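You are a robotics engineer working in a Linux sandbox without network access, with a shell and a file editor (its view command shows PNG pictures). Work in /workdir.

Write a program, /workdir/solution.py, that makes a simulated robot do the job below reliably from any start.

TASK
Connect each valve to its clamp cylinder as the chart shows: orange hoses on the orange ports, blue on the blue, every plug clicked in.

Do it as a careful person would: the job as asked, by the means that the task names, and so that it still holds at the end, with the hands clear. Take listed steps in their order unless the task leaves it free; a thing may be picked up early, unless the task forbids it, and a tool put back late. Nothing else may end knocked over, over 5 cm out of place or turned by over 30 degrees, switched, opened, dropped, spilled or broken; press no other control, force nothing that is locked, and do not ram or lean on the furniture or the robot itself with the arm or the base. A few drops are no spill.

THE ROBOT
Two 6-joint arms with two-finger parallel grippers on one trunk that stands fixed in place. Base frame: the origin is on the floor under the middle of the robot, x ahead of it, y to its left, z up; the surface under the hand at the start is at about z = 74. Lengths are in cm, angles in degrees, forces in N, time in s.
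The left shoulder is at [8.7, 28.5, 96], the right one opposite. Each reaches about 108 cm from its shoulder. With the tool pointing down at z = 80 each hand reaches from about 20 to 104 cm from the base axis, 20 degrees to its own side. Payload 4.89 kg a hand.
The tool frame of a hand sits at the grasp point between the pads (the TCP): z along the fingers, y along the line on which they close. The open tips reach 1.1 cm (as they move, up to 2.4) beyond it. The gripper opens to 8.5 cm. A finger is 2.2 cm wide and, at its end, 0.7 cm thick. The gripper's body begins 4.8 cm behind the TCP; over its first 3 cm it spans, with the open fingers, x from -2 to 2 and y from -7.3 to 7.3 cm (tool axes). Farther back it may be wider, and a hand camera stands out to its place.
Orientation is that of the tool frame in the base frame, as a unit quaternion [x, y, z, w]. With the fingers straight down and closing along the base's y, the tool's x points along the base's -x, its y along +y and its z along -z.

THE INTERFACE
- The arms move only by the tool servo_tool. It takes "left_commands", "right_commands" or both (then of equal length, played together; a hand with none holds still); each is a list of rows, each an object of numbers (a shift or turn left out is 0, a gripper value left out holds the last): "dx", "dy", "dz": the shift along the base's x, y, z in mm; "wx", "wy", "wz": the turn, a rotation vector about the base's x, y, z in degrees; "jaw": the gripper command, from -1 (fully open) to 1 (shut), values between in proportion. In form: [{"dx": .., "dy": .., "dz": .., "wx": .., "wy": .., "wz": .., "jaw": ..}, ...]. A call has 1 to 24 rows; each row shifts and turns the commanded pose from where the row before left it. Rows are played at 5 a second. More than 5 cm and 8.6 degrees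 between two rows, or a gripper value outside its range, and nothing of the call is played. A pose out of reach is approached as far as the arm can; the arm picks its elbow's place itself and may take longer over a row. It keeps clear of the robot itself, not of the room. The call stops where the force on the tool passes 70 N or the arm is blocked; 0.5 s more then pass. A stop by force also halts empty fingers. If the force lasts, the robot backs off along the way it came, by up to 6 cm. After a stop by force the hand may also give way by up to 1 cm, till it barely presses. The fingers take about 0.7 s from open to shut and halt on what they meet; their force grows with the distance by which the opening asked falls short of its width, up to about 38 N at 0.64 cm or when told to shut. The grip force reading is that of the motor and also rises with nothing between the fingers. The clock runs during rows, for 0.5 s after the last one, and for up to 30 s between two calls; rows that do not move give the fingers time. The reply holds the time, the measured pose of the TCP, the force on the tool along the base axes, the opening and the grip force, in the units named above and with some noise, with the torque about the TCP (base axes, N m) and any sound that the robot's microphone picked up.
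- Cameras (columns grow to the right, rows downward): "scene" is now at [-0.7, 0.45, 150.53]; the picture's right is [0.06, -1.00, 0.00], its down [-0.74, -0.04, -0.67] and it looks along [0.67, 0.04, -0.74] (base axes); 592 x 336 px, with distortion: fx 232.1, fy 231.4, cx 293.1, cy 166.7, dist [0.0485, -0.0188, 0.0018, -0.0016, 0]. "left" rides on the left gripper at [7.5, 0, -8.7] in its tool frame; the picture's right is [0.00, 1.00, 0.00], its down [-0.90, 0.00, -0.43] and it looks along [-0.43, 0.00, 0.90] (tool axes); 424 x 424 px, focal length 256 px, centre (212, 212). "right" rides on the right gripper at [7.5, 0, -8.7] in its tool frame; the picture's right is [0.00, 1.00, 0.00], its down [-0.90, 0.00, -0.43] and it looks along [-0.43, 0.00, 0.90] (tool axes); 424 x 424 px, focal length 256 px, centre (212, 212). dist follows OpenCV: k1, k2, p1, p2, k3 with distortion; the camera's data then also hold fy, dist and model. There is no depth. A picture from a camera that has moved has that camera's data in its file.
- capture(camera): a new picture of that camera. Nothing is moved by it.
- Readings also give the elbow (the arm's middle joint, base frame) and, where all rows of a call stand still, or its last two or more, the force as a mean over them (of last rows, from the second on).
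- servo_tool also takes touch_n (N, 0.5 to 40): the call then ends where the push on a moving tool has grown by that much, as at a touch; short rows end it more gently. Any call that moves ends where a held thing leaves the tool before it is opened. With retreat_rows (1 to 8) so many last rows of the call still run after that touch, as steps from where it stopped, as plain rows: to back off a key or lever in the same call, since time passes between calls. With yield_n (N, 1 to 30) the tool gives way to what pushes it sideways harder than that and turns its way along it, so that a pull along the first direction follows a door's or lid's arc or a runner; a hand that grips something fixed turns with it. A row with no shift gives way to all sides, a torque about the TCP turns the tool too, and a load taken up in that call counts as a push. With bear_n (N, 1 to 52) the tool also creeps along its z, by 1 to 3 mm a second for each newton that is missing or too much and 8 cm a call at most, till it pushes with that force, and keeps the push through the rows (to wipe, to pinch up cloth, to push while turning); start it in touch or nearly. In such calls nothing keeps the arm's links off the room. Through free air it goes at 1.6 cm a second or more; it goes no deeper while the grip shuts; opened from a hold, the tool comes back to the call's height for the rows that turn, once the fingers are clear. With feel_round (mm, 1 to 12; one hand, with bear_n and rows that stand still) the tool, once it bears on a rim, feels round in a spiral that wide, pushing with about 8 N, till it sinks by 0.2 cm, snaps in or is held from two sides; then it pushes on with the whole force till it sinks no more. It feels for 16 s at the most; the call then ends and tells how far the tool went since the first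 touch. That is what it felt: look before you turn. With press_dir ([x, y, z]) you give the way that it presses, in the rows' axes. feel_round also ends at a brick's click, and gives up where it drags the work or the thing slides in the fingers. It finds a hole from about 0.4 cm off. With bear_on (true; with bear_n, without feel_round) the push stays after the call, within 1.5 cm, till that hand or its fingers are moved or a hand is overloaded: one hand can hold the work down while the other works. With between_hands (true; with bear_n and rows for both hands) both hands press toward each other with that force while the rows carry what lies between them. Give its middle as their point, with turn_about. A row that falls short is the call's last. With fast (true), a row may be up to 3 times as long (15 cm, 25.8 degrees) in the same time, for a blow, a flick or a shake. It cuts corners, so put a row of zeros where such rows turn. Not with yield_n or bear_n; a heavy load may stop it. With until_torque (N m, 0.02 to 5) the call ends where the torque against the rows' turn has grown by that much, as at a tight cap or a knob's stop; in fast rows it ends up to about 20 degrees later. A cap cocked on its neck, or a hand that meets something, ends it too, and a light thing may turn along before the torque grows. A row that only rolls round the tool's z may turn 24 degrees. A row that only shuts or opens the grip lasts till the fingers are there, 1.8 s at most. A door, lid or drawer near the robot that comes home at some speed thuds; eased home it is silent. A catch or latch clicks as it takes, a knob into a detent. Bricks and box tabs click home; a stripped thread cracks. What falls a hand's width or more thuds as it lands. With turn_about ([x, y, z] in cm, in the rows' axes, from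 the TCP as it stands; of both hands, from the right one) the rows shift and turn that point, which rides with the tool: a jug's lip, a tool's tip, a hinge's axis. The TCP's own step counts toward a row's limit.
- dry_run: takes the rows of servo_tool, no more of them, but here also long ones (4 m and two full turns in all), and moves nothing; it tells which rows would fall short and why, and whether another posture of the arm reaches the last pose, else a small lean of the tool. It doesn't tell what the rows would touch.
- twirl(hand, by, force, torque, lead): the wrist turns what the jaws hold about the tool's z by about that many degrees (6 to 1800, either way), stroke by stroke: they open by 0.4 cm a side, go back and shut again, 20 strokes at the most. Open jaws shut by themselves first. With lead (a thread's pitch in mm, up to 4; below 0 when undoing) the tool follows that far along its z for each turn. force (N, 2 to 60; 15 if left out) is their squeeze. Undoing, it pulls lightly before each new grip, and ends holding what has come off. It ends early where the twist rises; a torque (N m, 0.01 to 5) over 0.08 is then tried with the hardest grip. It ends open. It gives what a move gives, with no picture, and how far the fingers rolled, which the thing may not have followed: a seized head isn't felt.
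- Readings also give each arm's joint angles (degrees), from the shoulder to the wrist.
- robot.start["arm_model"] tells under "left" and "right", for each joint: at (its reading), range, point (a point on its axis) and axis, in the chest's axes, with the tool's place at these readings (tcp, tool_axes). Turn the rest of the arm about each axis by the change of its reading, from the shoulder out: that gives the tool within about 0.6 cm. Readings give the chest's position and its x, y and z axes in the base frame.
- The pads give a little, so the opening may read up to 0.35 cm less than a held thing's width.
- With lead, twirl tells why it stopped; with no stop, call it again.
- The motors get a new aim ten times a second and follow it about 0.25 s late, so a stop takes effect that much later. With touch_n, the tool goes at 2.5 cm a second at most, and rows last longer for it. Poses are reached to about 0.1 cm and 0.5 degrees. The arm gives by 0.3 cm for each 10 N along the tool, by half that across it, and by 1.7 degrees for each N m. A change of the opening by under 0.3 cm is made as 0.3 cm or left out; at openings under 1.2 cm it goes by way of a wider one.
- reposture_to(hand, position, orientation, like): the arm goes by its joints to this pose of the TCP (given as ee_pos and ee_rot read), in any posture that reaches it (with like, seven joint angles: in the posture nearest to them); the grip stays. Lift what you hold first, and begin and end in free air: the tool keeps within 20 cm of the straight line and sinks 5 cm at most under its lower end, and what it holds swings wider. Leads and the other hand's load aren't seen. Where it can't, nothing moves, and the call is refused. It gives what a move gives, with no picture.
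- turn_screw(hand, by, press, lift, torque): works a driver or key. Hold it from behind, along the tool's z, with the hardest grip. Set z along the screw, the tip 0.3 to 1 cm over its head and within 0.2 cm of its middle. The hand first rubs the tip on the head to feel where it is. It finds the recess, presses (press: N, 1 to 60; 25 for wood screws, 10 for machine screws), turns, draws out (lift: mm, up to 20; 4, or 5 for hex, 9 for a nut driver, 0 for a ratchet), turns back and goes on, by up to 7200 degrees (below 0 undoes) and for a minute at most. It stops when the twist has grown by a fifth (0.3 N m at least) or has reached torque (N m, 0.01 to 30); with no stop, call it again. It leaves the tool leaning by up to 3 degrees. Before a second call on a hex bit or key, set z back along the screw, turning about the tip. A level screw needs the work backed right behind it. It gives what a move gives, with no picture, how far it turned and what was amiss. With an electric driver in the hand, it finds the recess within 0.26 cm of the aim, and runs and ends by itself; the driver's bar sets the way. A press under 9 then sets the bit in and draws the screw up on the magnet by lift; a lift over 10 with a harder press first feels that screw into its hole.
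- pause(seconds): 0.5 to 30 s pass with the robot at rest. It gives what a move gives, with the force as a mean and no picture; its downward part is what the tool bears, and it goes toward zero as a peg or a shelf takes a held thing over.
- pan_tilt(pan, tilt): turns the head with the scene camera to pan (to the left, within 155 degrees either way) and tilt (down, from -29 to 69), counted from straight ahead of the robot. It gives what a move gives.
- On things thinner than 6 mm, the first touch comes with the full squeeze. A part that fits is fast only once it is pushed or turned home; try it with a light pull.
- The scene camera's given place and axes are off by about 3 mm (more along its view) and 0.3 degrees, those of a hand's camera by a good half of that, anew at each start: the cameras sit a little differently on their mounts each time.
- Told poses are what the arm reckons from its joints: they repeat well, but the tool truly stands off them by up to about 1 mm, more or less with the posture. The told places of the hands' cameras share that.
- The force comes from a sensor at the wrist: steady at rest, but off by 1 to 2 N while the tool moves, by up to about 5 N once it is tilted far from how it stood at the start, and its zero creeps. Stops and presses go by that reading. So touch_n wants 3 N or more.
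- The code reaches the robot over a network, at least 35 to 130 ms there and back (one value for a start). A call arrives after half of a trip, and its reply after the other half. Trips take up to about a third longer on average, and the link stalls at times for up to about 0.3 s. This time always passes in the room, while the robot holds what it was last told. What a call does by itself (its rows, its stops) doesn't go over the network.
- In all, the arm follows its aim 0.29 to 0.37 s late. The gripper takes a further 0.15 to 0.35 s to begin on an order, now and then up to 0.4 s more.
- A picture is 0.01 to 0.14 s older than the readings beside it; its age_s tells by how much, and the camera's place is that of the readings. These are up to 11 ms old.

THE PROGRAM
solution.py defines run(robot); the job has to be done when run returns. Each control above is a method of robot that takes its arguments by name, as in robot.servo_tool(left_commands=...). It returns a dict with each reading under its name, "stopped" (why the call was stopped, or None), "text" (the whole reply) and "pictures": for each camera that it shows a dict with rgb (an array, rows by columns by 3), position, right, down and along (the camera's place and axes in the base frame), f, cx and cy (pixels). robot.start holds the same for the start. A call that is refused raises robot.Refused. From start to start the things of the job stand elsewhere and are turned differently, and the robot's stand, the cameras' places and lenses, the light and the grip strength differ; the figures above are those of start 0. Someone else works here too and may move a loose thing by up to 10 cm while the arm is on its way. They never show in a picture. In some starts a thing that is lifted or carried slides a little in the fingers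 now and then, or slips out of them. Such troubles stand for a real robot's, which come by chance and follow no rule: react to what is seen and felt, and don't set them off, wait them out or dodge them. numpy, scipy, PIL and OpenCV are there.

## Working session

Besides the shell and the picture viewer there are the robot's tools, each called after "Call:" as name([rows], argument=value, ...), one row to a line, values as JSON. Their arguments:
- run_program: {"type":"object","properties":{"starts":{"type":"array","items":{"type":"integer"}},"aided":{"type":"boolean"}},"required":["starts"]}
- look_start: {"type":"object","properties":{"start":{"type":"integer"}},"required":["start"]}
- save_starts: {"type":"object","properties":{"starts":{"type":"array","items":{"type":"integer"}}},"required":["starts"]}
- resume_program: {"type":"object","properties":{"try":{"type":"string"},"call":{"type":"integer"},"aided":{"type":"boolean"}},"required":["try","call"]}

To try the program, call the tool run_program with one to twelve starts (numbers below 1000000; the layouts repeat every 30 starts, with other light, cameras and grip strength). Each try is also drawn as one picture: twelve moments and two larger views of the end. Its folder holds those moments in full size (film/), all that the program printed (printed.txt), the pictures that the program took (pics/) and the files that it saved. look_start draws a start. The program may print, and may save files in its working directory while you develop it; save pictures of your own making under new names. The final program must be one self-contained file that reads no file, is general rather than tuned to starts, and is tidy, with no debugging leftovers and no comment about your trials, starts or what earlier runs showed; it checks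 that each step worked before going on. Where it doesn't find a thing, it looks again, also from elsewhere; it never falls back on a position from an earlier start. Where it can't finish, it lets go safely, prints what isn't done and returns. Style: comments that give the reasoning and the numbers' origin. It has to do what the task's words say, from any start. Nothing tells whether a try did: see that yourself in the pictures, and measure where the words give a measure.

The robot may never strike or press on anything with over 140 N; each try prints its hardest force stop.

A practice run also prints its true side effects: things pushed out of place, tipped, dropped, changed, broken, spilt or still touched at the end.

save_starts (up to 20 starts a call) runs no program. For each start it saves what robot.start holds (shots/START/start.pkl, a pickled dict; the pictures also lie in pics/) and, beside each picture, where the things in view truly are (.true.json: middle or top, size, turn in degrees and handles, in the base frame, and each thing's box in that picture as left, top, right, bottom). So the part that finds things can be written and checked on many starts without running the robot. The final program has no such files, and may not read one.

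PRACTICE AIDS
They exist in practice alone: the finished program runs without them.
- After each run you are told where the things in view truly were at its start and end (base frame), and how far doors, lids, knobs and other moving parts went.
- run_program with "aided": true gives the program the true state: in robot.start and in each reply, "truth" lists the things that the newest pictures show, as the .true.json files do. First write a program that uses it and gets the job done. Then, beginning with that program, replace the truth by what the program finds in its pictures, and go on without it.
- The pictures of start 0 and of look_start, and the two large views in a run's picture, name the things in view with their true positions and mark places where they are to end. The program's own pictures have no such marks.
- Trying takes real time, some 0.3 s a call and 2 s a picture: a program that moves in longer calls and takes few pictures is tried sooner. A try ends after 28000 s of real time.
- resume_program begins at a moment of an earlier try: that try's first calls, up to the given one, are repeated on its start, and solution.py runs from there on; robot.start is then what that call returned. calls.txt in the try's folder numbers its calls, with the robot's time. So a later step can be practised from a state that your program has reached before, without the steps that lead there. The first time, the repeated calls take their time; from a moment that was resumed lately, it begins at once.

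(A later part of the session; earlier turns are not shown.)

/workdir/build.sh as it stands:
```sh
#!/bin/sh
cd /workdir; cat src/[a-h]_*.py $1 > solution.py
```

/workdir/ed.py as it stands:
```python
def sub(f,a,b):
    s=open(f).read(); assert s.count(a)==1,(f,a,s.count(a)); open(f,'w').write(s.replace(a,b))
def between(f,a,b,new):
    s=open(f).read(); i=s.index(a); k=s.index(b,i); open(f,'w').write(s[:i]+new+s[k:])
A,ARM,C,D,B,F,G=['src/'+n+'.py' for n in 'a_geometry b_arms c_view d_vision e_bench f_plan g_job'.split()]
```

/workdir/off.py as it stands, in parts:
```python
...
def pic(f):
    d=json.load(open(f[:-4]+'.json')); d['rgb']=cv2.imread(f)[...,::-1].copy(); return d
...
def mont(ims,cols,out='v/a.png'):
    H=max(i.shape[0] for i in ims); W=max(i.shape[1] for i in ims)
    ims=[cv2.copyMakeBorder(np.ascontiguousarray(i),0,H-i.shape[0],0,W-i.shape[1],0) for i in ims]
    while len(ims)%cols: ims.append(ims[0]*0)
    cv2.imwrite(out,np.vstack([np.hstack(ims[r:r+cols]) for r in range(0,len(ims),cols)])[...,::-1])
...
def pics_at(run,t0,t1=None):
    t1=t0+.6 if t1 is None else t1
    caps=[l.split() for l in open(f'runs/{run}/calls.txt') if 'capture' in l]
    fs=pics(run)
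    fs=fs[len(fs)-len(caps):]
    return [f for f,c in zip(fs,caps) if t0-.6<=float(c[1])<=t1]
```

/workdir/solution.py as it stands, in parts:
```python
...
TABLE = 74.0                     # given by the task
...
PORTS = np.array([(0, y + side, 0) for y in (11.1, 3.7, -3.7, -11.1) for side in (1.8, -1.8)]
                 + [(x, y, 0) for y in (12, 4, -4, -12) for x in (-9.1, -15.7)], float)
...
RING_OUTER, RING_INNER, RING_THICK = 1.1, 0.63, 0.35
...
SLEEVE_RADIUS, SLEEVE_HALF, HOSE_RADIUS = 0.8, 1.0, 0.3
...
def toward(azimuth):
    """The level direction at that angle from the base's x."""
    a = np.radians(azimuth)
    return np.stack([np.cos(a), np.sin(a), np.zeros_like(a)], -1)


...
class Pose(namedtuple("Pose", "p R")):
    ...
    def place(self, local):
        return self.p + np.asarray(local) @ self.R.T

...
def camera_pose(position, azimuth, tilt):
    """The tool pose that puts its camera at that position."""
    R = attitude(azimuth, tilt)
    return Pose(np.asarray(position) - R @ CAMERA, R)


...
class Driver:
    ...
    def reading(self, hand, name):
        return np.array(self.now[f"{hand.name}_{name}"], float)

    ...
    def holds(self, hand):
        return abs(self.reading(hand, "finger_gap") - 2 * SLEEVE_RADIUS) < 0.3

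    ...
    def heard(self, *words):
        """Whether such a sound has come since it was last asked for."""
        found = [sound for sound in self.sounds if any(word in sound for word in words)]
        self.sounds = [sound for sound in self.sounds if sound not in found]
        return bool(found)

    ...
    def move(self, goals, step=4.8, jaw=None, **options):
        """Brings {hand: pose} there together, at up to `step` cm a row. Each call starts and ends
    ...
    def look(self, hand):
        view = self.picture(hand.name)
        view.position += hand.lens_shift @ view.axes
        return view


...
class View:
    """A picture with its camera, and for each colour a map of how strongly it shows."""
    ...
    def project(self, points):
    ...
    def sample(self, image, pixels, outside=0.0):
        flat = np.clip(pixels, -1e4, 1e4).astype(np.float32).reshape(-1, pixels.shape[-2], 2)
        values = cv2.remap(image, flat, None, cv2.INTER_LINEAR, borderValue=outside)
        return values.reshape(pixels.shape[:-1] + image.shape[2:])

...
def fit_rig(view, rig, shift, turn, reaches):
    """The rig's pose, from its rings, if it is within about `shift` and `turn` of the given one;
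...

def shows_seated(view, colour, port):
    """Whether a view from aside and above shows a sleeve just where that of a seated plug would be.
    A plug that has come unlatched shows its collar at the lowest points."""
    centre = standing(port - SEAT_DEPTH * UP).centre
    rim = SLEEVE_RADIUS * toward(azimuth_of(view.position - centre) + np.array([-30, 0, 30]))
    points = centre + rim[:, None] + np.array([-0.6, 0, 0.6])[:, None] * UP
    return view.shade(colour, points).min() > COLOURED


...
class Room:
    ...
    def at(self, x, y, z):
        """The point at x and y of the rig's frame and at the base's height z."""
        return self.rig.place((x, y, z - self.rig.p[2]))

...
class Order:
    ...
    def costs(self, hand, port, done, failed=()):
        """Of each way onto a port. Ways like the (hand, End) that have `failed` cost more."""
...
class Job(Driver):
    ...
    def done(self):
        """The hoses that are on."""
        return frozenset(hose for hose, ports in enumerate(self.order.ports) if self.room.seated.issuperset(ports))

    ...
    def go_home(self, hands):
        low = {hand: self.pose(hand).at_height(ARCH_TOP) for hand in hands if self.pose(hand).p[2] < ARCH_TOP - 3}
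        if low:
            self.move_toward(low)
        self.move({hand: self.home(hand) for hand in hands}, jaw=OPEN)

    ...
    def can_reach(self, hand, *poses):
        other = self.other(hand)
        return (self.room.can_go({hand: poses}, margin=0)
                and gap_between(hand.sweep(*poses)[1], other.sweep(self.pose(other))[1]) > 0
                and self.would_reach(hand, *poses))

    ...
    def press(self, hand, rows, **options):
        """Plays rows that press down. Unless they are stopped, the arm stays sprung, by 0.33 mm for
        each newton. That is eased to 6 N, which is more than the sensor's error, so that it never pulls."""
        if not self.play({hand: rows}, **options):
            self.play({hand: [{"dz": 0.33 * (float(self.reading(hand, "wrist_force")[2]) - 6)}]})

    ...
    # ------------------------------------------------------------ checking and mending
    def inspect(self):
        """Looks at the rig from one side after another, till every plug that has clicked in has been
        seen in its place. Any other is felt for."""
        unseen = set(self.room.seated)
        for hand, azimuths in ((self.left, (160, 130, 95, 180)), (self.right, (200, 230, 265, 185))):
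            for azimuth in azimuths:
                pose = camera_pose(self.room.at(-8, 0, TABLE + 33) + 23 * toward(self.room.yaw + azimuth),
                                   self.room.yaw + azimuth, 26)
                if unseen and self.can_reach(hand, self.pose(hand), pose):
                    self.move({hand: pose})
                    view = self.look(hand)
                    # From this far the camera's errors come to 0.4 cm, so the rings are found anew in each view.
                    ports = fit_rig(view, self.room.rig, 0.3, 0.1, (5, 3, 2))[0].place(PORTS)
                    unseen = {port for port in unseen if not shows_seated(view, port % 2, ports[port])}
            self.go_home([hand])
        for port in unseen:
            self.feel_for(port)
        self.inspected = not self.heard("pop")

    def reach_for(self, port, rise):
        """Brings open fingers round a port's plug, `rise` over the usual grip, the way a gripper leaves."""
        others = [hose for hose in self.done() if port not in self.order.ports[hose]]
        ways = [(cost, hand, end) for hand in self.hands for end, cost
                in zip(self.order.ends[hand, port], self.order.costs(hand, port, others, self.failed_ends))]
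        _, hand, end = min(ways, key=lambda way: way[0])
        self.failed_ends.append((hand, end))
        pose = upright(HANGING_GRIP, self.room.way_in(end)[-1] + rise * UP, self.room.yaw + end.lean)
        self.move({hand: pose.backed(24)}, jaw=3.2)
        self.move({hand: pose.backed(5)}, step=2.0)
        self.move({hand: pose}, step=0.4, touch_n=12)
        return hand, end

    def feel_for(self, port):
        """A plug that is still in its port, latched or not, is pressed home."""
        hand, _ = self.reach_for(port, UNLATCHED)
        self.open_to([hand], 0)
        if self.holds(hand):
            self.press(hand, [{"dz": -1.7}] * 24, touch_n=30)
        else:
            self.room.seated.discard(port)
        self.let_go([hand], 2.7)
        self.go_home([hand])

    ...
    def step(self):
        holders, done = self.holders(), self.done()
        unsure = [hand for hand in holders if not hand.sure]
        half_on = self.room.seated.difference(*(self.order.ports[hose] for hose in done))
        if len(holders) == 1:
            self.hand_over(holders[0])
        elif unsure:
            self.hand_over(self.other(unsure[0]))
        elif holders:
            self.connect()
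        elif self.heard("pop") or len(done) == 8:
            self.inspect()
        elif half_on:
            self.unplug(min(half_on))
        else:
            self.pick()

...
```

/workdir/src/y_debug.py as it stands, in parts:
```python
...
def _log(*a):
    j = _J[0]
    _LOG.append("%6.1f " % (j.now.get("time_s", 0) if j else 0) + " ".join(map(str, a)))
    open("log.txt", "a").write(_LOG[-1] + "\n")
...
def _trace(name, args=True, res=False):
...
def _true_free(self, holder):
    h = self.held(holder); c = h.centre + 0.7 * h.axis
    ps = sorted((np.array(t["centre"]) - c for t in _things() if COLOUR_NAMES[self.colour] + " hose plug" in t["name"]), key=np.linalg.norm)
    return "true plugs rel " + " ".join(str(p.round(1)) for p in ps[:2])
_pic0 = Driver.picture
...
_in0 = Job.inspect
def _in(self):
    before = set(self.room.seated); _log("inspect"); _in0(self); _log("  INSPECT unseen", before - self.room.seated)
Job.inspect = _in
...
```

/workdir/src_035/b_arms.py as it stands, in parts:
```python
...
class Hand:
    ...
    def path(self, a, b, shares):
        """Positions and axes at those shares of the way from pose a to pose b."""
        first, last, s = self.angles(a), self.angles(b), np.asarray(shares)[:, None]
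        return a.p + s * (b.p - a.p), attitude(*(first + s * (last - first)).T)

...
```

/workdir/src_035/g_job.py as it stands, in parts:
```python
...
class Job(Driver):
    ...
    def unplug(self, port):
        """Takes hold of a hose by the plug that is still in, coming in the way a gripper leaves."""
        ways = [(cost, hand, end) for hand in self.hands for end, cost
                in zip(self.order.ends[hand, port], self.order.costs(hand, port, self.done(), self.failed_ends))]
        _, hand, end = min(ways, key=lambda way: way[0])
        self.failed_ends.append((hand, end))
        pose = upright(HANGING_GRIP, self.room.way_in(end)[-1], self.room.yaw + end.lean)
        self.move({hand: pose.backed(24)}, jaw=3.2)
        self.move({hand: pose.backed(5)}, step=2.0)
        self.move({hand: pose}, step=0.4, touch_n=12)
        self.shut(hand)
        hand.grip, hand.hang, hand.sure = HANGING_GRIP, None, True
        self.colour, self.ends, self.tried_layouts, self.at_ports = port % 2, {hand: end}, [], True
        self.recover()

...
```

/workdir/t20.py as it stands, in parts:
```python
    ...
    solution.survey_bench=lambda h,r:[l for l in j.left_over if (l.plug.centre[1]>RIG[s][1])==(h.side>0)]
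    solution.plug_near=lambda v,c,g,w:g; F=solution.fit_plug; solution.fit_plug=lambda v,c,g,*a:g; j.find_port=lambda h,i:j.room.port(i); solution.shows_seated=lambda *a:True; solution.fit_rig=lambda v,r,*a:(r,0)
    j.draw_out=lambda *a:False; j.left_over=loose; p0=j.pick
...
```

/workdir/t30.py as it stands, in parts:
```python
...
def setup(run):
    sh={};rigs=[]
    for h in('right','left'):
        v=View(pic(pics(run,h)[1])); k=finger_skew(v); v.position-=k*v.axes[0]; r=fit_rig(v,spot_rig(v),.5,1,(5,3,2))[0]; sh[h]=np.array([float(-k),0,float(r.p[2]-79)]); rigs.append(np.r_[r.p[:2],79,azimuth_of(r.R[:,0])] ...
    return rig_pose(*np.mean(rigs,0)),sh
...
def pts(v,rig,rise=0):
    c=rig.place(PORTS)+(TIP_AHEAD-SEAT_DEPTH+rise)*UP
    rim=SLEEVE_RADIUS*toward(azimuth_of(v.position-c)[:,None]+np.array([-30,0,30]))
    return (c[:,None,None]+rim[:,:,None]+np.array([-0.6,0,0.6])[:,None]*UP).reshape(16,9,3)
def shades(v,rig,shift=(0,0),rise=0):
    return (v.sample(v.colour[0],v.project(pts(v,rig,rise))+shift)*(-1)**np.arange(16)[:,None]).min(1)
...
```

```bash
cd /workdir; f() { grep -E "FAULT|TROUBLE|feel_for|INSPECT|unplug|find_hang|set_down|free_hands|draw_out|pop|thud|SEAT|BLOCKED|plug_in (left|right)" runs/036_start$1/log.txt | sed 's/  */ /g; s/port off.*//; s/true plugs rel//; s/: the force on the tool changed.*//' | cut -c1-150 | awk -v a=$2 -v b=$3 '$1>=a && $1<=b && $2!="SEAT"'; }; echo 49; f 49 0 1950; echo 54; f 54 0 1500
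```

```text
49
 88.1 plug_in right (2,225,0) 
 99.7 plug_in left (8,135,0) 
 127.6 FAULT tilted pinch
 127.6 draw_out 
 218.6 plug_in left (1,105,4) 
 229.7 plug_in right (13,225,0) 
 309.6 plug_in left (0,120,0) 
 319.9 plug_in right (12,255,0) 
 396.9 plug_in left (9,135,0) 
 407.6 plug_in right (3,270,4) 
 436.7 FAULT pull 13
 456.3 play left {} | None | pop F [-0.4 -1.9 -3.3] tip [-15.71 -4.02 0.98]
 466.7 play left {} | None | thud F [ 0. -1.1 -0.1] tcp [ 65.67 27.93 100.57]
 507.5 feel_for (13)
 538.1 INSPECT unseen {13}
 538.1 unplug 
 558.4 play left {} | None | pop F [ 0.1 -1.4 -4.9] tip [0.06 9.26 0.91]
 564.7 play left {} | None | pop F [ -2.7 -11.5 -13.3] tip [-2.23 17.04 19.66]
 567.6 play left {} | None | pop F [-0.3 -1.9 -4.3] tip [-2.07 17.42 34.16]
 597.6 find_hang True Plug[ 8.08 0. -15.93][-0.18 -0.13 -0.97] turn 244  
 624.4 plug_in left (1,90,4) 
 660.6 TROUBLE in plug_in : the plug did not click in
 703.4 plug_in left (1,120,4) 
 714.2 plug_in right (13,225,0) 
 774.1 feel_for (0)
 805.8 feel_for (12)
 838.2 INSPECT unseen {0, 12}
 906.4 plug_in right (12,285,4) 
 916.9 plug_in left (0,90,0) 
 987.8 TROUBLE in take : the plug is not where it should be
1026.3 find_hang True Plug[ 8.21 -0. -10.69][-0.15 -0.07 -0.99] turn -235  
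1075.3 plug_in left (14,165,0) 
1086.8 plug_in right (4,270,0) 
1165.7 draw_out 
1249.4 draw_out 
1362.1 plug_in left (15,150,0) 
1370.1 plug_in right (5,270,4) 
1446.0 TROUBLE in take : the plug is not where it should be
1481.9 find_hang True Plug[ 8.53 -0. -18.01][-0.07 -0.02 -1. ] turn 64  
1514.2 TROUBLE in take : the plug is not where it should be
1553.4 find_hang True Plug[ 9.8 -0. -16.35][-0.39 -0.14 -0.91] turn 223  
1584.5 plug_in left (10,180,4) 
1595.7 plug_in right (6,270,0) 
1667.6 draw_out 
1748.2 draw_out 
1851.0 plug_in right (7,240,0) 
1862.1 plug_in left (11,165,0) 
1884.1 FAULT blind (1, 10)
1921.5 feel_for (1)
54
 89.3 plug_in right (2,225,0) 
 97.2 plug_in left (8,135,0) 
 125.2 FAULT tilted pinch
 125.2 draw_out 
 219.1 plug_in right (3,225,0) 
 230.6 plug_in left (9,120,0) 
 319.0 plug_in left (1,105,4) 
 330.2 plug_in right (13,225,0) 
 406.3 plug_in left (0,120,0) 
 417.0 plug_in right (12,255,0) 
 481.8 TROUBLE in take : the plug is not where it should be
 522.5 find_hang True Plug[ 9.17 0. -10.94][-0.17 0.01 -0.98] turn 137  
 551.4 plug_in left (14,165,0) 
 583.5 TROUBLE in plug_in : the plug did not click in
 619.2 TROUBLE in take : a move ended early: stopped in row 8 (left hand)
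 659.5 plug_in right (4,285,0) 
 685.7 plug_in left (14,180,4) 
 788.2 plug_in right (5,285,4) 
 799.0 plug_in left (15,150,0) 
 827.0 FAULT pull 13
 847.0 play left {} | None | pop F [ 0.1 0.4 -3. ] tip [-15.72 -3.95 0.54]
 899.8 feel_for (13)
 930.4 INSPECT unseen {13}
 930.4 unplug 
 951.8 play left {} | None | pop F [-0.4 1. -1.6] tip [0.03 9.3 0.94]
 955.1 BLOCKED {'left': [0.5, 1.3, 1.4]} time_s: 955.1 left_ee_pos: [81.65, 21.63, 88.42] left_ee_rot: [0.741, 0.57, -0.283, 0.214] left_wrist_force: 
 958.3 play left {} | None | pop F [-3.5 -3.2 -6.8] tip [ 2.61 18.39 21.17]
 958.3 BLOCKED {'left': [-0.5, -1.2, -1.2]} time_s: 958.3 left_ee_pos: [82.61, 24.2, 104.56] left_ee_rot: [0.751, 0.574, -0.257, 0.201] left_wrist_for
 961.0 play left {} | None | pop F [-1. 1. -2.2] tip [ 2.53 18.49 34.08]
 961.0 BLOCKED {'left': [0.1, -0.1, 1.1]} time_s: 961.0 left_ee_pos: [82.5, 24.31, 117.47] left_ee_rot: [0.749, 0.577, -0.254, 0.204] left_wrist_force
 991.8 find_hang True Plug[ 7.53 -0. -18.27][-0.23 -0.08 -0.97] turn 216  
1021.8 plug_in right (13,210,0) 
1032.8 plug_in left (1,105,4) 
1101.2 feel_for (0)
1132.5 feel_for (12)
1158.7 INSPECT unseen {0, 12}
1236.3 plug_in left (10,180,4) 
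1244.3 plug_in right (6,270,0) 
1337.3 plug_in right (7,240,0) 
1348.5 plug_in left (11,180,0) 
1421.0 draw_out 
1421.0 TROUBLE in pick : no loose hose is in reach
1469.3 draw_out 
1469.3 TROUBLE in pick : no loose hose is in reach
```

```bash
cd /workdir && f() { grep -E "FAULT|TROUBLE|feel_for|INSPECT|unplug|find_hang|set_down|free_hands|draw_out|pop|thud|SEAT|BLOCKED|plug_in (left|right)" runs/036_start$1/log.txt | sed 's/  */ /g; s/port off.*//; s/true plugs rel//; s/: the force on the tool changed.*//' | cut -c1-150 | awk -v a=$2 -v b=$3 '$1>=a && $1<=b && $2!="SEAT"'; }; ./lf 036_start49 1884 2130 130; echo 51; f 51 400 1900; ./lf 036_start54 899 931 130
```

```text
1884.1 FAULT blind (1, 10)
1884.1 inspect
1921.5 feel_for (1)
1938.0 left t12} | None | F [-2. -1.4 -2. ] tcp [84.64 15.3 82.81]
1942.5 left t30} | r12 touch | F [-1.1 -2.4 -2. ] tcp [84.71 15.29 82.43]
1942.5 let_go 
1956.9 feel_for (10)
1970.1 left t12} | None | F [-9.7 -6.4 6.6] tcp [74.54 8.7 82.94]
1971.6 let_go 
1977.5 left {} | None | pop F [-0.7 -3.4 -1.2] tcp [65.82 8.8 93.3 ]
1983.5 INSPECT unseen {10}
1983.5 unplug 
2000.1 right t12} | None | F [1.5 0.1 1.8] tcp [84.66 -5.48 81.97]
2001.6 recover 
2004.0 right {} | None | pop F [1.2 0.3 0.1] tip [ 0.06 -9.27 0.93]
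2009.8 right {} | None | pop F [ 1.2 1.5 -0.4] tip [ -1.05 -13.33 19.93]
2012.7 TROUBLE in recover : the plug slipped out of the right hand
2012.7 recover 
2012.7 let_go 
2014.2 right {} | None | thud F [1.1 0.3 0.7] tcp [ 83.63 -9.45 117.36]
2025.6 inspect
2062.9 feel_for (1)
2079.8 left t12} | None | F [-1.2 -1.8 -2.2] tcp [84.98 15.36 82.71]
2084.0 left t30} | r11 touch | F [-2.4 -2.8 0.6] tcp [84.95 15.44 82.65]
2084.0 let_go 
2098.8 feel_for (11)
2112.5 left t12} | None | F [-2.6 -1.1 -0.1] tcp [68.15 9.26 82.79]
2114.1 let_go 
2125.3 feel_for (7)
51
 468.8 plug_in right (3,270,0) 
 479.5 plug_in left (9,120,0) 
 592.4 plug_in left (14,165,0) 
 614.9 plug_in right (4,285,0) 
 640.6 FAULT pull 2
 662.4 play left {} | None | pop F [-1.2 2.3 -2.9] tip [-0.03 5.43 0.87]
 713.7 INSPECT unseen set()
 783.4 plug_in left (15,150,0) 
 794.7 plug_in right (5,285,4) 
 874.5 draw_out 
 950.3 draw_out 
1048.4 plug_in left (10,180,4) 
1059.8 plug_in right (6,270,0) 
1127.1 TROUBLE in take : the plug is not where it should be
1165.4 find_hang False None turn -90  
1165.4 free_hands 
1165.4 set_down 
1278.9 plug_in left (11,165,0) 
1289.6 plug_in right (7,240,0) 
1315.0 FAULT blind (4, 13)
1353.0 feel_for (2)
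1370.0 TROUBLE in feel_for : a move ended early: stopped in row 14 (left hand)
1423.2 feel_for (2)
1440.1 TROUBLE in feel_for : a move ended early: stopped in row 14 (left hand)
1493.8 feel_for (2)
1510.5 TROUBLE in feel_for : a move ended early: stopped in row 14 (left hand)
1564.1 feel_for (2)
1580.8 TROUBLE in feel_for : a move ended early: stopped in row 14 (left hand)
1634.1 feel_for (2)
1651.0 TROUBLE in feel_for : a move ended early: stopped in row 15 (left hand)
1705.2 feel_for (2)
1742.6 feel_for (4)
1759.0 TROUBLE in feel_for : a move ended early: stopped in row 13 (left hand)
1774.1 unplug 
1794.2 play left {} | None | pop F [-0.9 2.8 -2.5] tip [-9.13 12.01 0.92]
1831.9 find_hang True Plug[ 7.57 -0. -16.85][-0.2 0.06 -0.98] turn 151  
1859.0 plug_in right (2,285,0) 
1897.5 TROUBLE in plug_in : the plug did not click in
 899.8 feel_for (13)
 915.6 left t12} | None | F [-0.4 0.7 -3.1] tcp [63.27 1.63 82.78]
 916.9 let_go 
 930.4 INSPECT unseen {13}
 930.4 unplug 
```

```bash
cd /workdir && python - <<'EOF'
from off import *
ims=[]
for run,a,b,idx in (('036_start49',1885,1921,(0,2,5,6)),('036_start49',470,507,(0,2)),('036_start54',860,899,(0,2))):
    fs=pics_at(run,a,b)
    for i in idx:
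        f=fs[min(i,len(fs)-1)]; im=pic(f)['rgb'][20:260,60:370]; im=cv2.resize(im,None,fx=1.6,fy=1.6,interpolation=cv2.INTER_CUBIC); cv2.putText(im,run[-2:]+' '+os.path.basename(f),(5,20),0,.6,(255,255,0),2); ims.append(im)
mont(ims,4)
EOF
```

```text
(no output)
```

View /workdir/v/a.png

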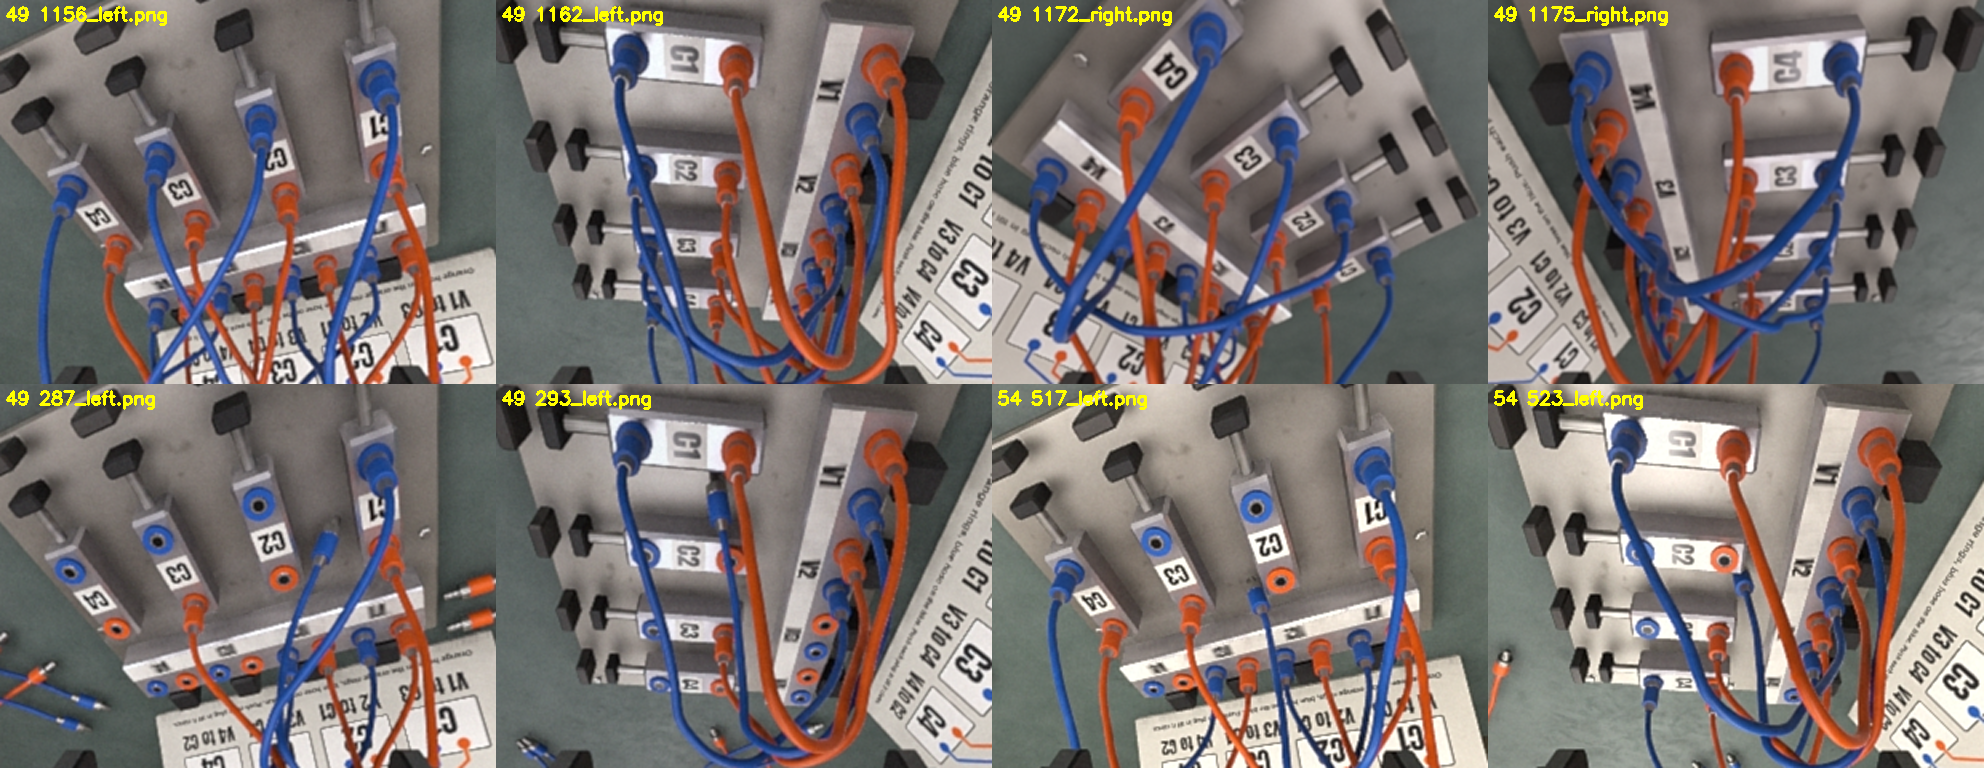

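```bash
cd /workdir && python - <<'EOF'
from off import *
from solution import *
from t30 import *
run='036_start51'; rig,sh=setup(run); ims=[]
for f in pics_at(run,675,713)+pics_at(run,1316,1353)[:2]:
    v=View(pic(f)); h='left' if 'left' in f else 'right'; v.position+=sh[h]@v.axes
    r2=fit_rig(v,rig,0.3,0.1,(5,3,2))[0]; P=v.project(pts(v,r2))[2]; m=P.mean(0).round()
    im=cv2.resize(cv2.getRectSubPix(v.rgb.astype(np.uint8),(71,71),tuple(m.tolist())),None,fx=5,fy=5,interpolation=cv2.INTER_CUBIC)
    for p in P: cv2.circle(im,tuple(((p-m+35.5)*5).astype(int).tolist()),2,(0,255,0),-1)
    cv2.putText(im,'%.2f'%shades(v,r2)[2],(5,20),0,.6,(255,255,0),2); ims.append(im)
mont(ims,5)
EOF
./lf 036_start51 1830 2000 140 | grep -v -E "hand_over|let_go|grip"
```

```text
1831.9 find_hang True Plug[ 7.57 -0. -16.85][-0.2 0.06 -0.98] turn 151 true plugs rel 
1831.9 -> ((106.45,315,225,0.07),[1],Plug[49.56 -2.82 86. ][-0.1 0.18 -0.98])
1849.5 right t5} | None | F [-2. -1.8 0.1] tcp [49.18 -3.59 86.97]
1851.3 connect 
1859.0 hover left F [ 0.2 1.5 -1.9] 
1859.0 hover right F [0.5 0.8 0.7] 
1859.0 plug_in right (2,285,0) port off [-0.05 -0. -0.01]
1863.9 right t19} | r14 touch | F [-0.7 -0.1 8.6] tip [ 0.09 5.52 -0.01]
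1869.1 right t19} | r11 touch | F [0.7 0.1 3.6] tip [-0.14 5.68 0.17]
1874.3 right t19} | r11 touch | F [-0.5 1. 4.3] tip [0.02 5.17 0.18]
1880.1 right t19} | r12 touch | F [-1.1 0.7 7.2] tip [ 0.14 5.56 -0.06]
1885.7 right t19} | r11 touch | F [0.8 0.2 3.8] tip [-0.19 5.47 0.2 ]
1891.0 right t19} | r11 touch | F [0.5 0.4 3.7] tip [-0.22 5.95 0.13]
1896.2 right t19} | r11 touch | F [0.2 1.2 3.7] tip [0.08 4.98 0.16]
1897.5 TROUBLE in plug_in : the plug did not click in
1897.5 recover 
1903.4 -> ((106.45,315,225,0.07),[2],Plug[49.56 -2.82 86. ][-0.1 0.18 -0.98])
1920.8 right t5} | None | F [-1.4 -2.4 0.2] tcp [49.15 -3.64 87.21]
1922.3 connect 
1932.6 hover left F [ 0. 1.3 -2.6] 
1932.6 hover right F [ 0.3 1.1 -0.3] 
1932.6 plug_in right (2,285,8) port off [-0.04 0.01 0.02]
1937.5 right t19} | r14 touch | F [-0.6 0.2 7.9] tip [ 0.05 5.52 -0.1 ]
1943.6 right t19} | r14 touch | F [1.2 0. 6.6] tip [-0.05 5.63 -0.21]
1949.1 right t19} | r11 touch | F [0.3 0.6 3.9] tip [0.03 5.15 0.09]
1954.4 right t19} | r11 touch | F [-0.1 0.2 3.1] tip [0.23 5.53 0.06]
1959.9 right t19} | r11 touch | F [0.2 0.6 4.6] tip [-0.27 5.43 0.14]
1965.3 right t19} | r11 touch | F [0.5 0.2 3.6] tip [-0.21 5.87 0.08]
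1970.7 right t19} | r11 touch | F [0.1 0.8 3.4] tip [0.15 5.02 0.1 ]
1972.1 TROUBLE in plug_in : the plug did not click in
1972.1 recover 
1979.0 -> ((106.45,315,225,0.07),[2],Plug[49.56 -2.82 86. ][-0.1 0.18 -0.98])
1996.2 right t5} | None | F [-1.8 -1.5 0.4] tcp [49.44 -3.58 87.07]
1997.7 connect 
```

View /workdir/v/a.png

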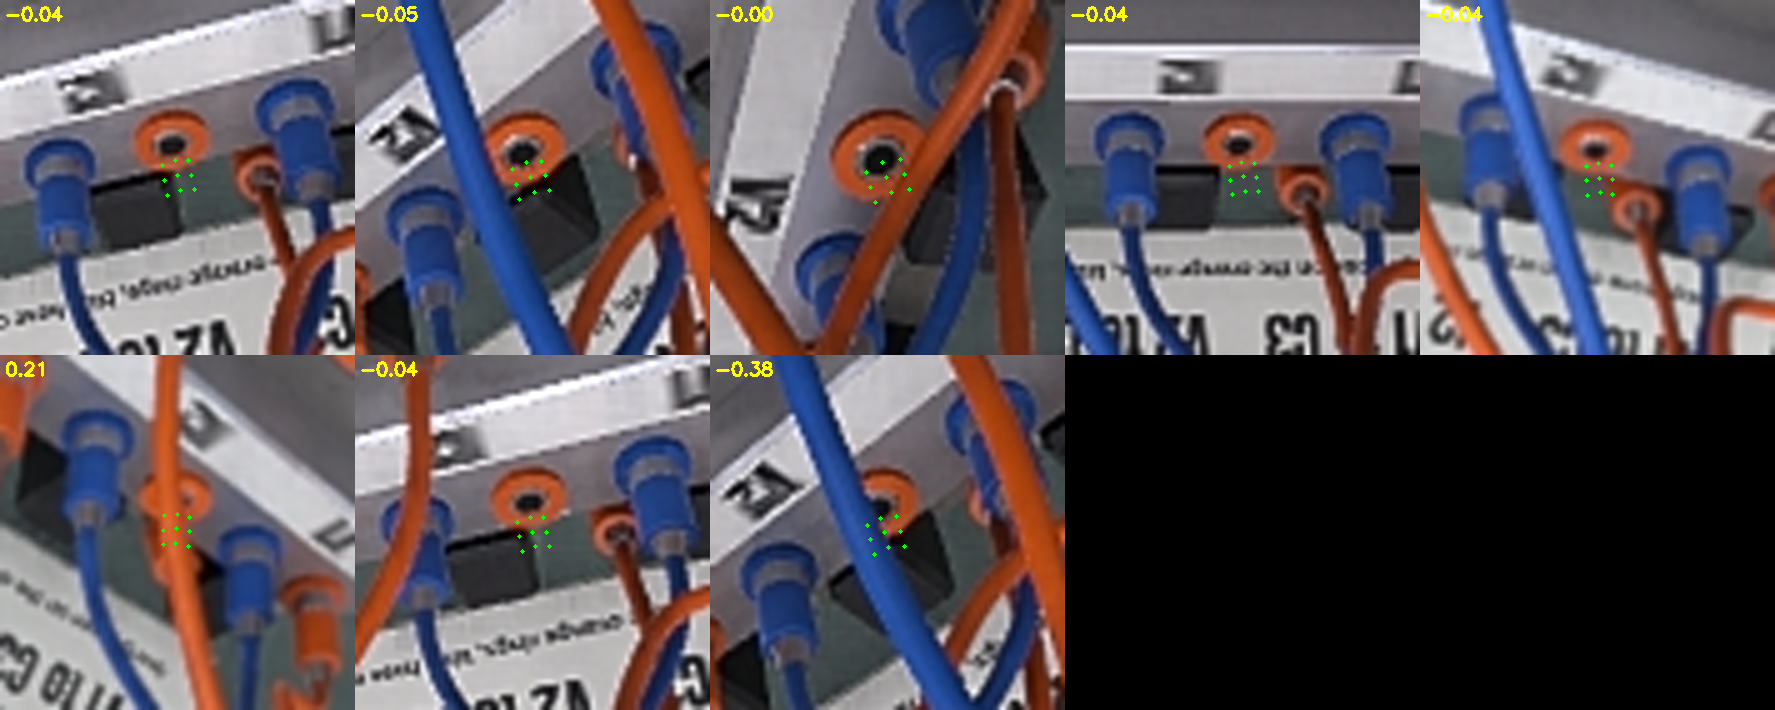

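```bash
cd /workdir && cat > t34.py <<'EOF'
from off import *
from solution import *
from t30 import *
S=[];E=[]
known={('035_start41',0):{5,6,7,10,11,15},('035_start53',1):{9},('035_start53',2):{9,15},('035_start53',3):{9,13,15},('036_start49',0):{13,4,5,6,7,10,11,14,15},('036_start51',0):{2,5,6,7,10,11,15},('036_start54',0):{13,6,7,10,11},('036_start51',1):{2}}
for run in sorted(glob.glob('runs/03[56]_*')):
    run=run[5:]; rig,sh=setup(run)
    L=[l.split() for l in open(f'runs/{run}/log.txt')]
    T=[float(l[0]) for l in L if len(l)>1 and l[1]=='inspect']
    for k,t0 in enumerate(T):
        if run in('036_start49','036_start51','036_start54') and (run,k) not in known: continue
        t1=min(float(l[0]) for l in L if len(l)>1 and l[1] in('INSPECT','feel_for') and float(l[0])>t0)
        M=[]
        for f in pics_at(run,t0+1,t1):
            v=View(pic(f)); h='left' if 'left' in f else 'right'; v.position+=sh[h]@v.axes
            r2=fit_rig(v,rig,0.3,0.1,(5,3,2))[0]; P=r2.place(PORTS)
            bright=v.rgb.max(2); ring=v.sample(bright,v.project(P[:,None]+0.87*toward(np.arange(0,360,30.))))
            hole=v.sample(bright,v.project(P[:,None]+0.15*toward(np.arange(0,360,60.)))).min(1)
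            M.append(hole/np.median(ring,1))
        M=np.array(M); e=sorted(known.get((run,k),[])); s=[i for i in range(16) if i not in e]
        print(run,k,len(M),'seated min',np.sort(M[:,s].min(0))[:4],'empty',np.sort(M[:,e],0)[:2].T.round(2).tolist())
EOF
./build.sh; python t34.py
```

```text
035_start32 0 6 seated min [0.52 0.62 0.62 0.63] empty []
035_start41 0 5 seated min [0.7  0.72 0.73 0.75] empty [[0.25, 0.2800000011920929], [0.27000001072883606, 0.2800000011920929], [0.3100000023841858, 0.3700000047683716], [0.12999999523162842, 0.15000000596046448], [0.10999999940395355, 0.11999999731779099], [0.11999999731779099, 0.12999999523162842]]
035_start41 1 6 seated min [0.64 0.68 0.72 0.72] empty []
035_start42 0 2 seated min [0.5  0.69 0.75 0.75] empty []
035_start49 0 3 seated min [0.63 0.66 0.68 0.7 ] empty []
035_start50 0 5 seated min [0.56 0.63 0.68 0.7 ] empty []
035_start51 0 4 seated min [0.57 0.61 0.62 0.66] empty []
035_start52 0 6 seated min [0.61 0.69 0.69 0.7 ] empty []
035_start53 0 8 seated min [0.54 0.6  0.63 0.65] empty []
035_start53 1 7 seated min [0.57 0.66 0.68 0.69] empty [[0.07000000029802322, 0.09000000357627869]]
035_start53 2 8 seated min [0.57 0.59 0.6  0.62] empty [[0.05999999865889549, 0.05999999865889549], [0.10000000149011612, 0.12999999523162842]]
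035_start53 3 6 seated min [0.38 0.58 0.6  0.67] empty [[0.09000000357627869, 0.09000000357627869], [0.09000000357627869, 0.11999999731779099], [0.10000000149011612, 0.11999999731779099]]
035_start54 0 2 seated min [0.76 0.77 0.78 0.78] empty []
035_start56 0 2 seated min [0.7  0.71 0.75 0.76] empty []
035_start58 0 2 seated min [0.74 0.76 0.76 0.78] empty []
036_start49 0 8 seated min [0.63 0.7  0.73 0.75] empty [[0.10000000149011612, 0.14000000059604645], [0.17000000178813934, 0.20999999344348907], [0.10000000149011612, 0.14000000059604645], [0.15000000596046448, 0.20000000298023224], [0.10999999940395355, 0.11999999731779099], [0.11999999731779099, 0.11999999731779099], [0.11999999731779099, 0.12999999523162842], [0.10000000149011612, 0.11999999731779099], [0.12999999523162842, 0.12999999523162842]]
036_start51 0 6 seated min [0.59 0.64 0.65 0.68] empty [[0.09000000357627869, 0.11999999731779099], [0.15000000596046448, 0.18000000715255737], [0.10000000149011612, 0.11999999731779099], [0.12999999523162842, 0.20000000298023224], [0.07999999821186066, 0.09000000357627869], [0.07999999821186066, 0.07999999821186066], [0.07999999821186066, 0.10000000149011612]]
036_start51 1 8 seated min [0.62 0.63 0.66 0.69] empty [[0.09000000357627869, 0.12999999523162842]]
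036_start53 0 2 seated min [0.63 0.65 0.69 0.71] empty []
036_start54 0 8 seated min [0.64 0.64 0.66 0.74] empty [[0.11999999731779099, 0.11999999731779099], [0.14000000059604645, 0.18000000715255737], [0.10000000149011612, 0.10000000149011612], [0.10999999940395355, 0.11999999731779099], [0.11999999731779099, 0.12999999523162842]]
036_start58 0 2 seated min [0.74 0.74 0.75 0.76] empty []
036_start59 0 3 seated min [0.57 0.57 0.66 0.71] empty []
```

```bash
cd /workdir && python - <<'EOF'
from ed import *
between(G,'    def inspect(self):','    def reach_for','''    def inspect(self, popped):
        """Looks at the rig from all round. A hose that passes in front of a port may mislead one
        view, so it takes two to show that a port is open, or that a plug is in its place."""
        opened, seated = np.zeros((2, 16))
        for hand, azimuths in ((self.left, (160, 130, 95, 180)), (self.right, (200, 230, 265, 185))):
            for azimuth in azimuths:
                pose = camera_pose(self.room.at(-8, 0, TABLE + 33) + 23 * toward(self.room.yaw + azimuth),
                                   self.room.yaw + azimuth, 26)
                if self.can_reach(hand, self.pose(hand), pose):
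                    self.move({hand: pose})
                    view = self.look(hand)
                    # From this far the camera's errors come to 0.4 cm, so the rings are found anew in each view.
                    ports = fit_rig(view, self.room.rig, 0.3, 0.1, (5, 3, 2))[0].place(PORTS)
                    opened += [shows_open(view, port) for port in ports]
                    seated += [shows_seated(view, index % 2, port) for index, port in enumerate(ports)]
            self.go_home([hand])
        self.room.seated = {port for port in self.room.seated if opened[port] < 2}
        # A latch only lets go with a pop; without one, a plug that isn't seen in its place is merely hidden.
        doubtful = {port for port in self.room.seated if popped and seated[port] < 2}
        self.room.seated -= doubtful
        self.inspected = not doubtful
        for port in doubtful:
            self.feel_for(port)

''')
sub(G,'''        if self.holds(hand):
            self.press(hand, [{"dz": -1.7}] * 24, touch_n=30)
        else:
            self.room.seated.discard(port)
''','''        if self.reading(hand, "finger_gap") > 2 * SLEEVE_RADIUS - 0.3:
            self.press(hand, [{"dz": -1.7}] * 24, touch_n=30)
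            self.room.seated.add(port)
''')
sub(G,'''        others = [hose for hose in self.done() if port not in self.order.ports[hose]]
''','')
sub(G,'self.order.costs(hand, port, others, self.failed_ends)','self.order.costs(hand, port, self.done(), self.failed_ends)')
sub(G,'''        elif self.heard("pop") or len(done) == 8:
            self.inspect()
''','''        elif self.heard("pop"):
            self.inspect(popped=True)
        elif len(done) == 8:
            self.inspect(popped=False)
''')
sub(D,'def shows_seated(','''def shows_open(view, port):
    """Whether a view shows a port's hole. That has under 0.3 of its ring's brightness; a plug has over 0.5."""
    hole, ring = (view.sample(view.rgb, view.project(port + radius * toward(np.arange(0, 360, 30.0)))).max(1)
                  for radius in (0.15, (RING_INNER + RING_OUTER) / 2))
    return hole.min() < 0.35 * np.median(ring)


def shows_seated(''')
sub('src/y_debug.py','''def _in(self):
    before = set(self.room.seated); _log("inspect"); _in0(self); _log("  INSPECT unseen", before - self.room.seated)''','''_SEEN = []
_so0, _sd0 = shows_open, shows_seated
def shows_open(*a): r = _so0(*a); _SEEN.append(r); return r
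def shows_seated(*a): r = _sd0(*a); _SEEN.append(r); return r
def _in(self, popped):
    before = set(self.room.seated); _log("inspect", popped); _SEEN.clear()
    try: _in0(self, popped)
    finally: _log("  INSPECT unseen", before - self.room.seated, *np.reshape(_SEEN, (-1, 2, 16)).sum(0))
for _n in ("feel_for",): _trace(_n, True)''')
sub('t20.py','solution.shows_seated=lambda *a:True;','solution.shows_seated=lambda *a:True; solution.shows_open=lambda *a:False;')
EOF
./build.sh src/y_debug.py && python t20.py 29 7 && tail -3 log.txt && python - <<'EOF'
from off import *
from solution import *
from t30 import *
run='036_start51'; rig,sh=setup(run); o=s=0
for f in pics_at(run,1316,1353):
    v=View(pic(f)); h='left' if 'left' in f else 'right'; v.position+=sh[h]@v.axes
    P=fit_rig(v,rig,0.3,0.1,(5,3,2))[0].place(PORTS); o=o+np.array([shows_open(v,p) for p in P]); s=s+np.array([shows_seated(v,i%2,p) for i,p in enumerate(P)])
print(o,s)
EOF
rm -rf src_037; cp -r src src_037
```

```text
29 [85.  5.] 15 done 8 713.2000000000002 10.8
   l1w0x0(-25.4,70) l0w1x1(-1.4,42) l0w1x0(0.5,36) l1w1x0(0.7,36) r0w1x0(0.1,36) l1w0x1(5.2,42) r0w1x0(0.7,36) r1w0x0(9.3,78)
7 [90. -0.] 16 done 8 640.1999999999997 2.0
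   r1w1x1(-1.4,36) l0w1x0(0.6,36) r1w1x0(0.1,36) l0w0x0(1.1,36) r0w0x0(1.1,36) l1w1x0(0.1,36) r0w0x0(1.5,36) r1w0x0(1.2,36)
 592.6 let_go 
 605.4 inspect False
 640.2   INSPECT unseen set() [0. 0. 0. 0. 0. 0. 0. 0. 0. 0. 0. 0. 0. 0. 0. 0.] [0. 0. 0. 0. 0. 0. 0. 0. 0. 0. 0. 0. 0. 0. 0. 0.]
[0 0 5 0 0 0 0 0 0 0 0 0 0 0 0 0] [6 7 0 6 6 7 6 4 6 6 5 8 6 8 6 8]
```

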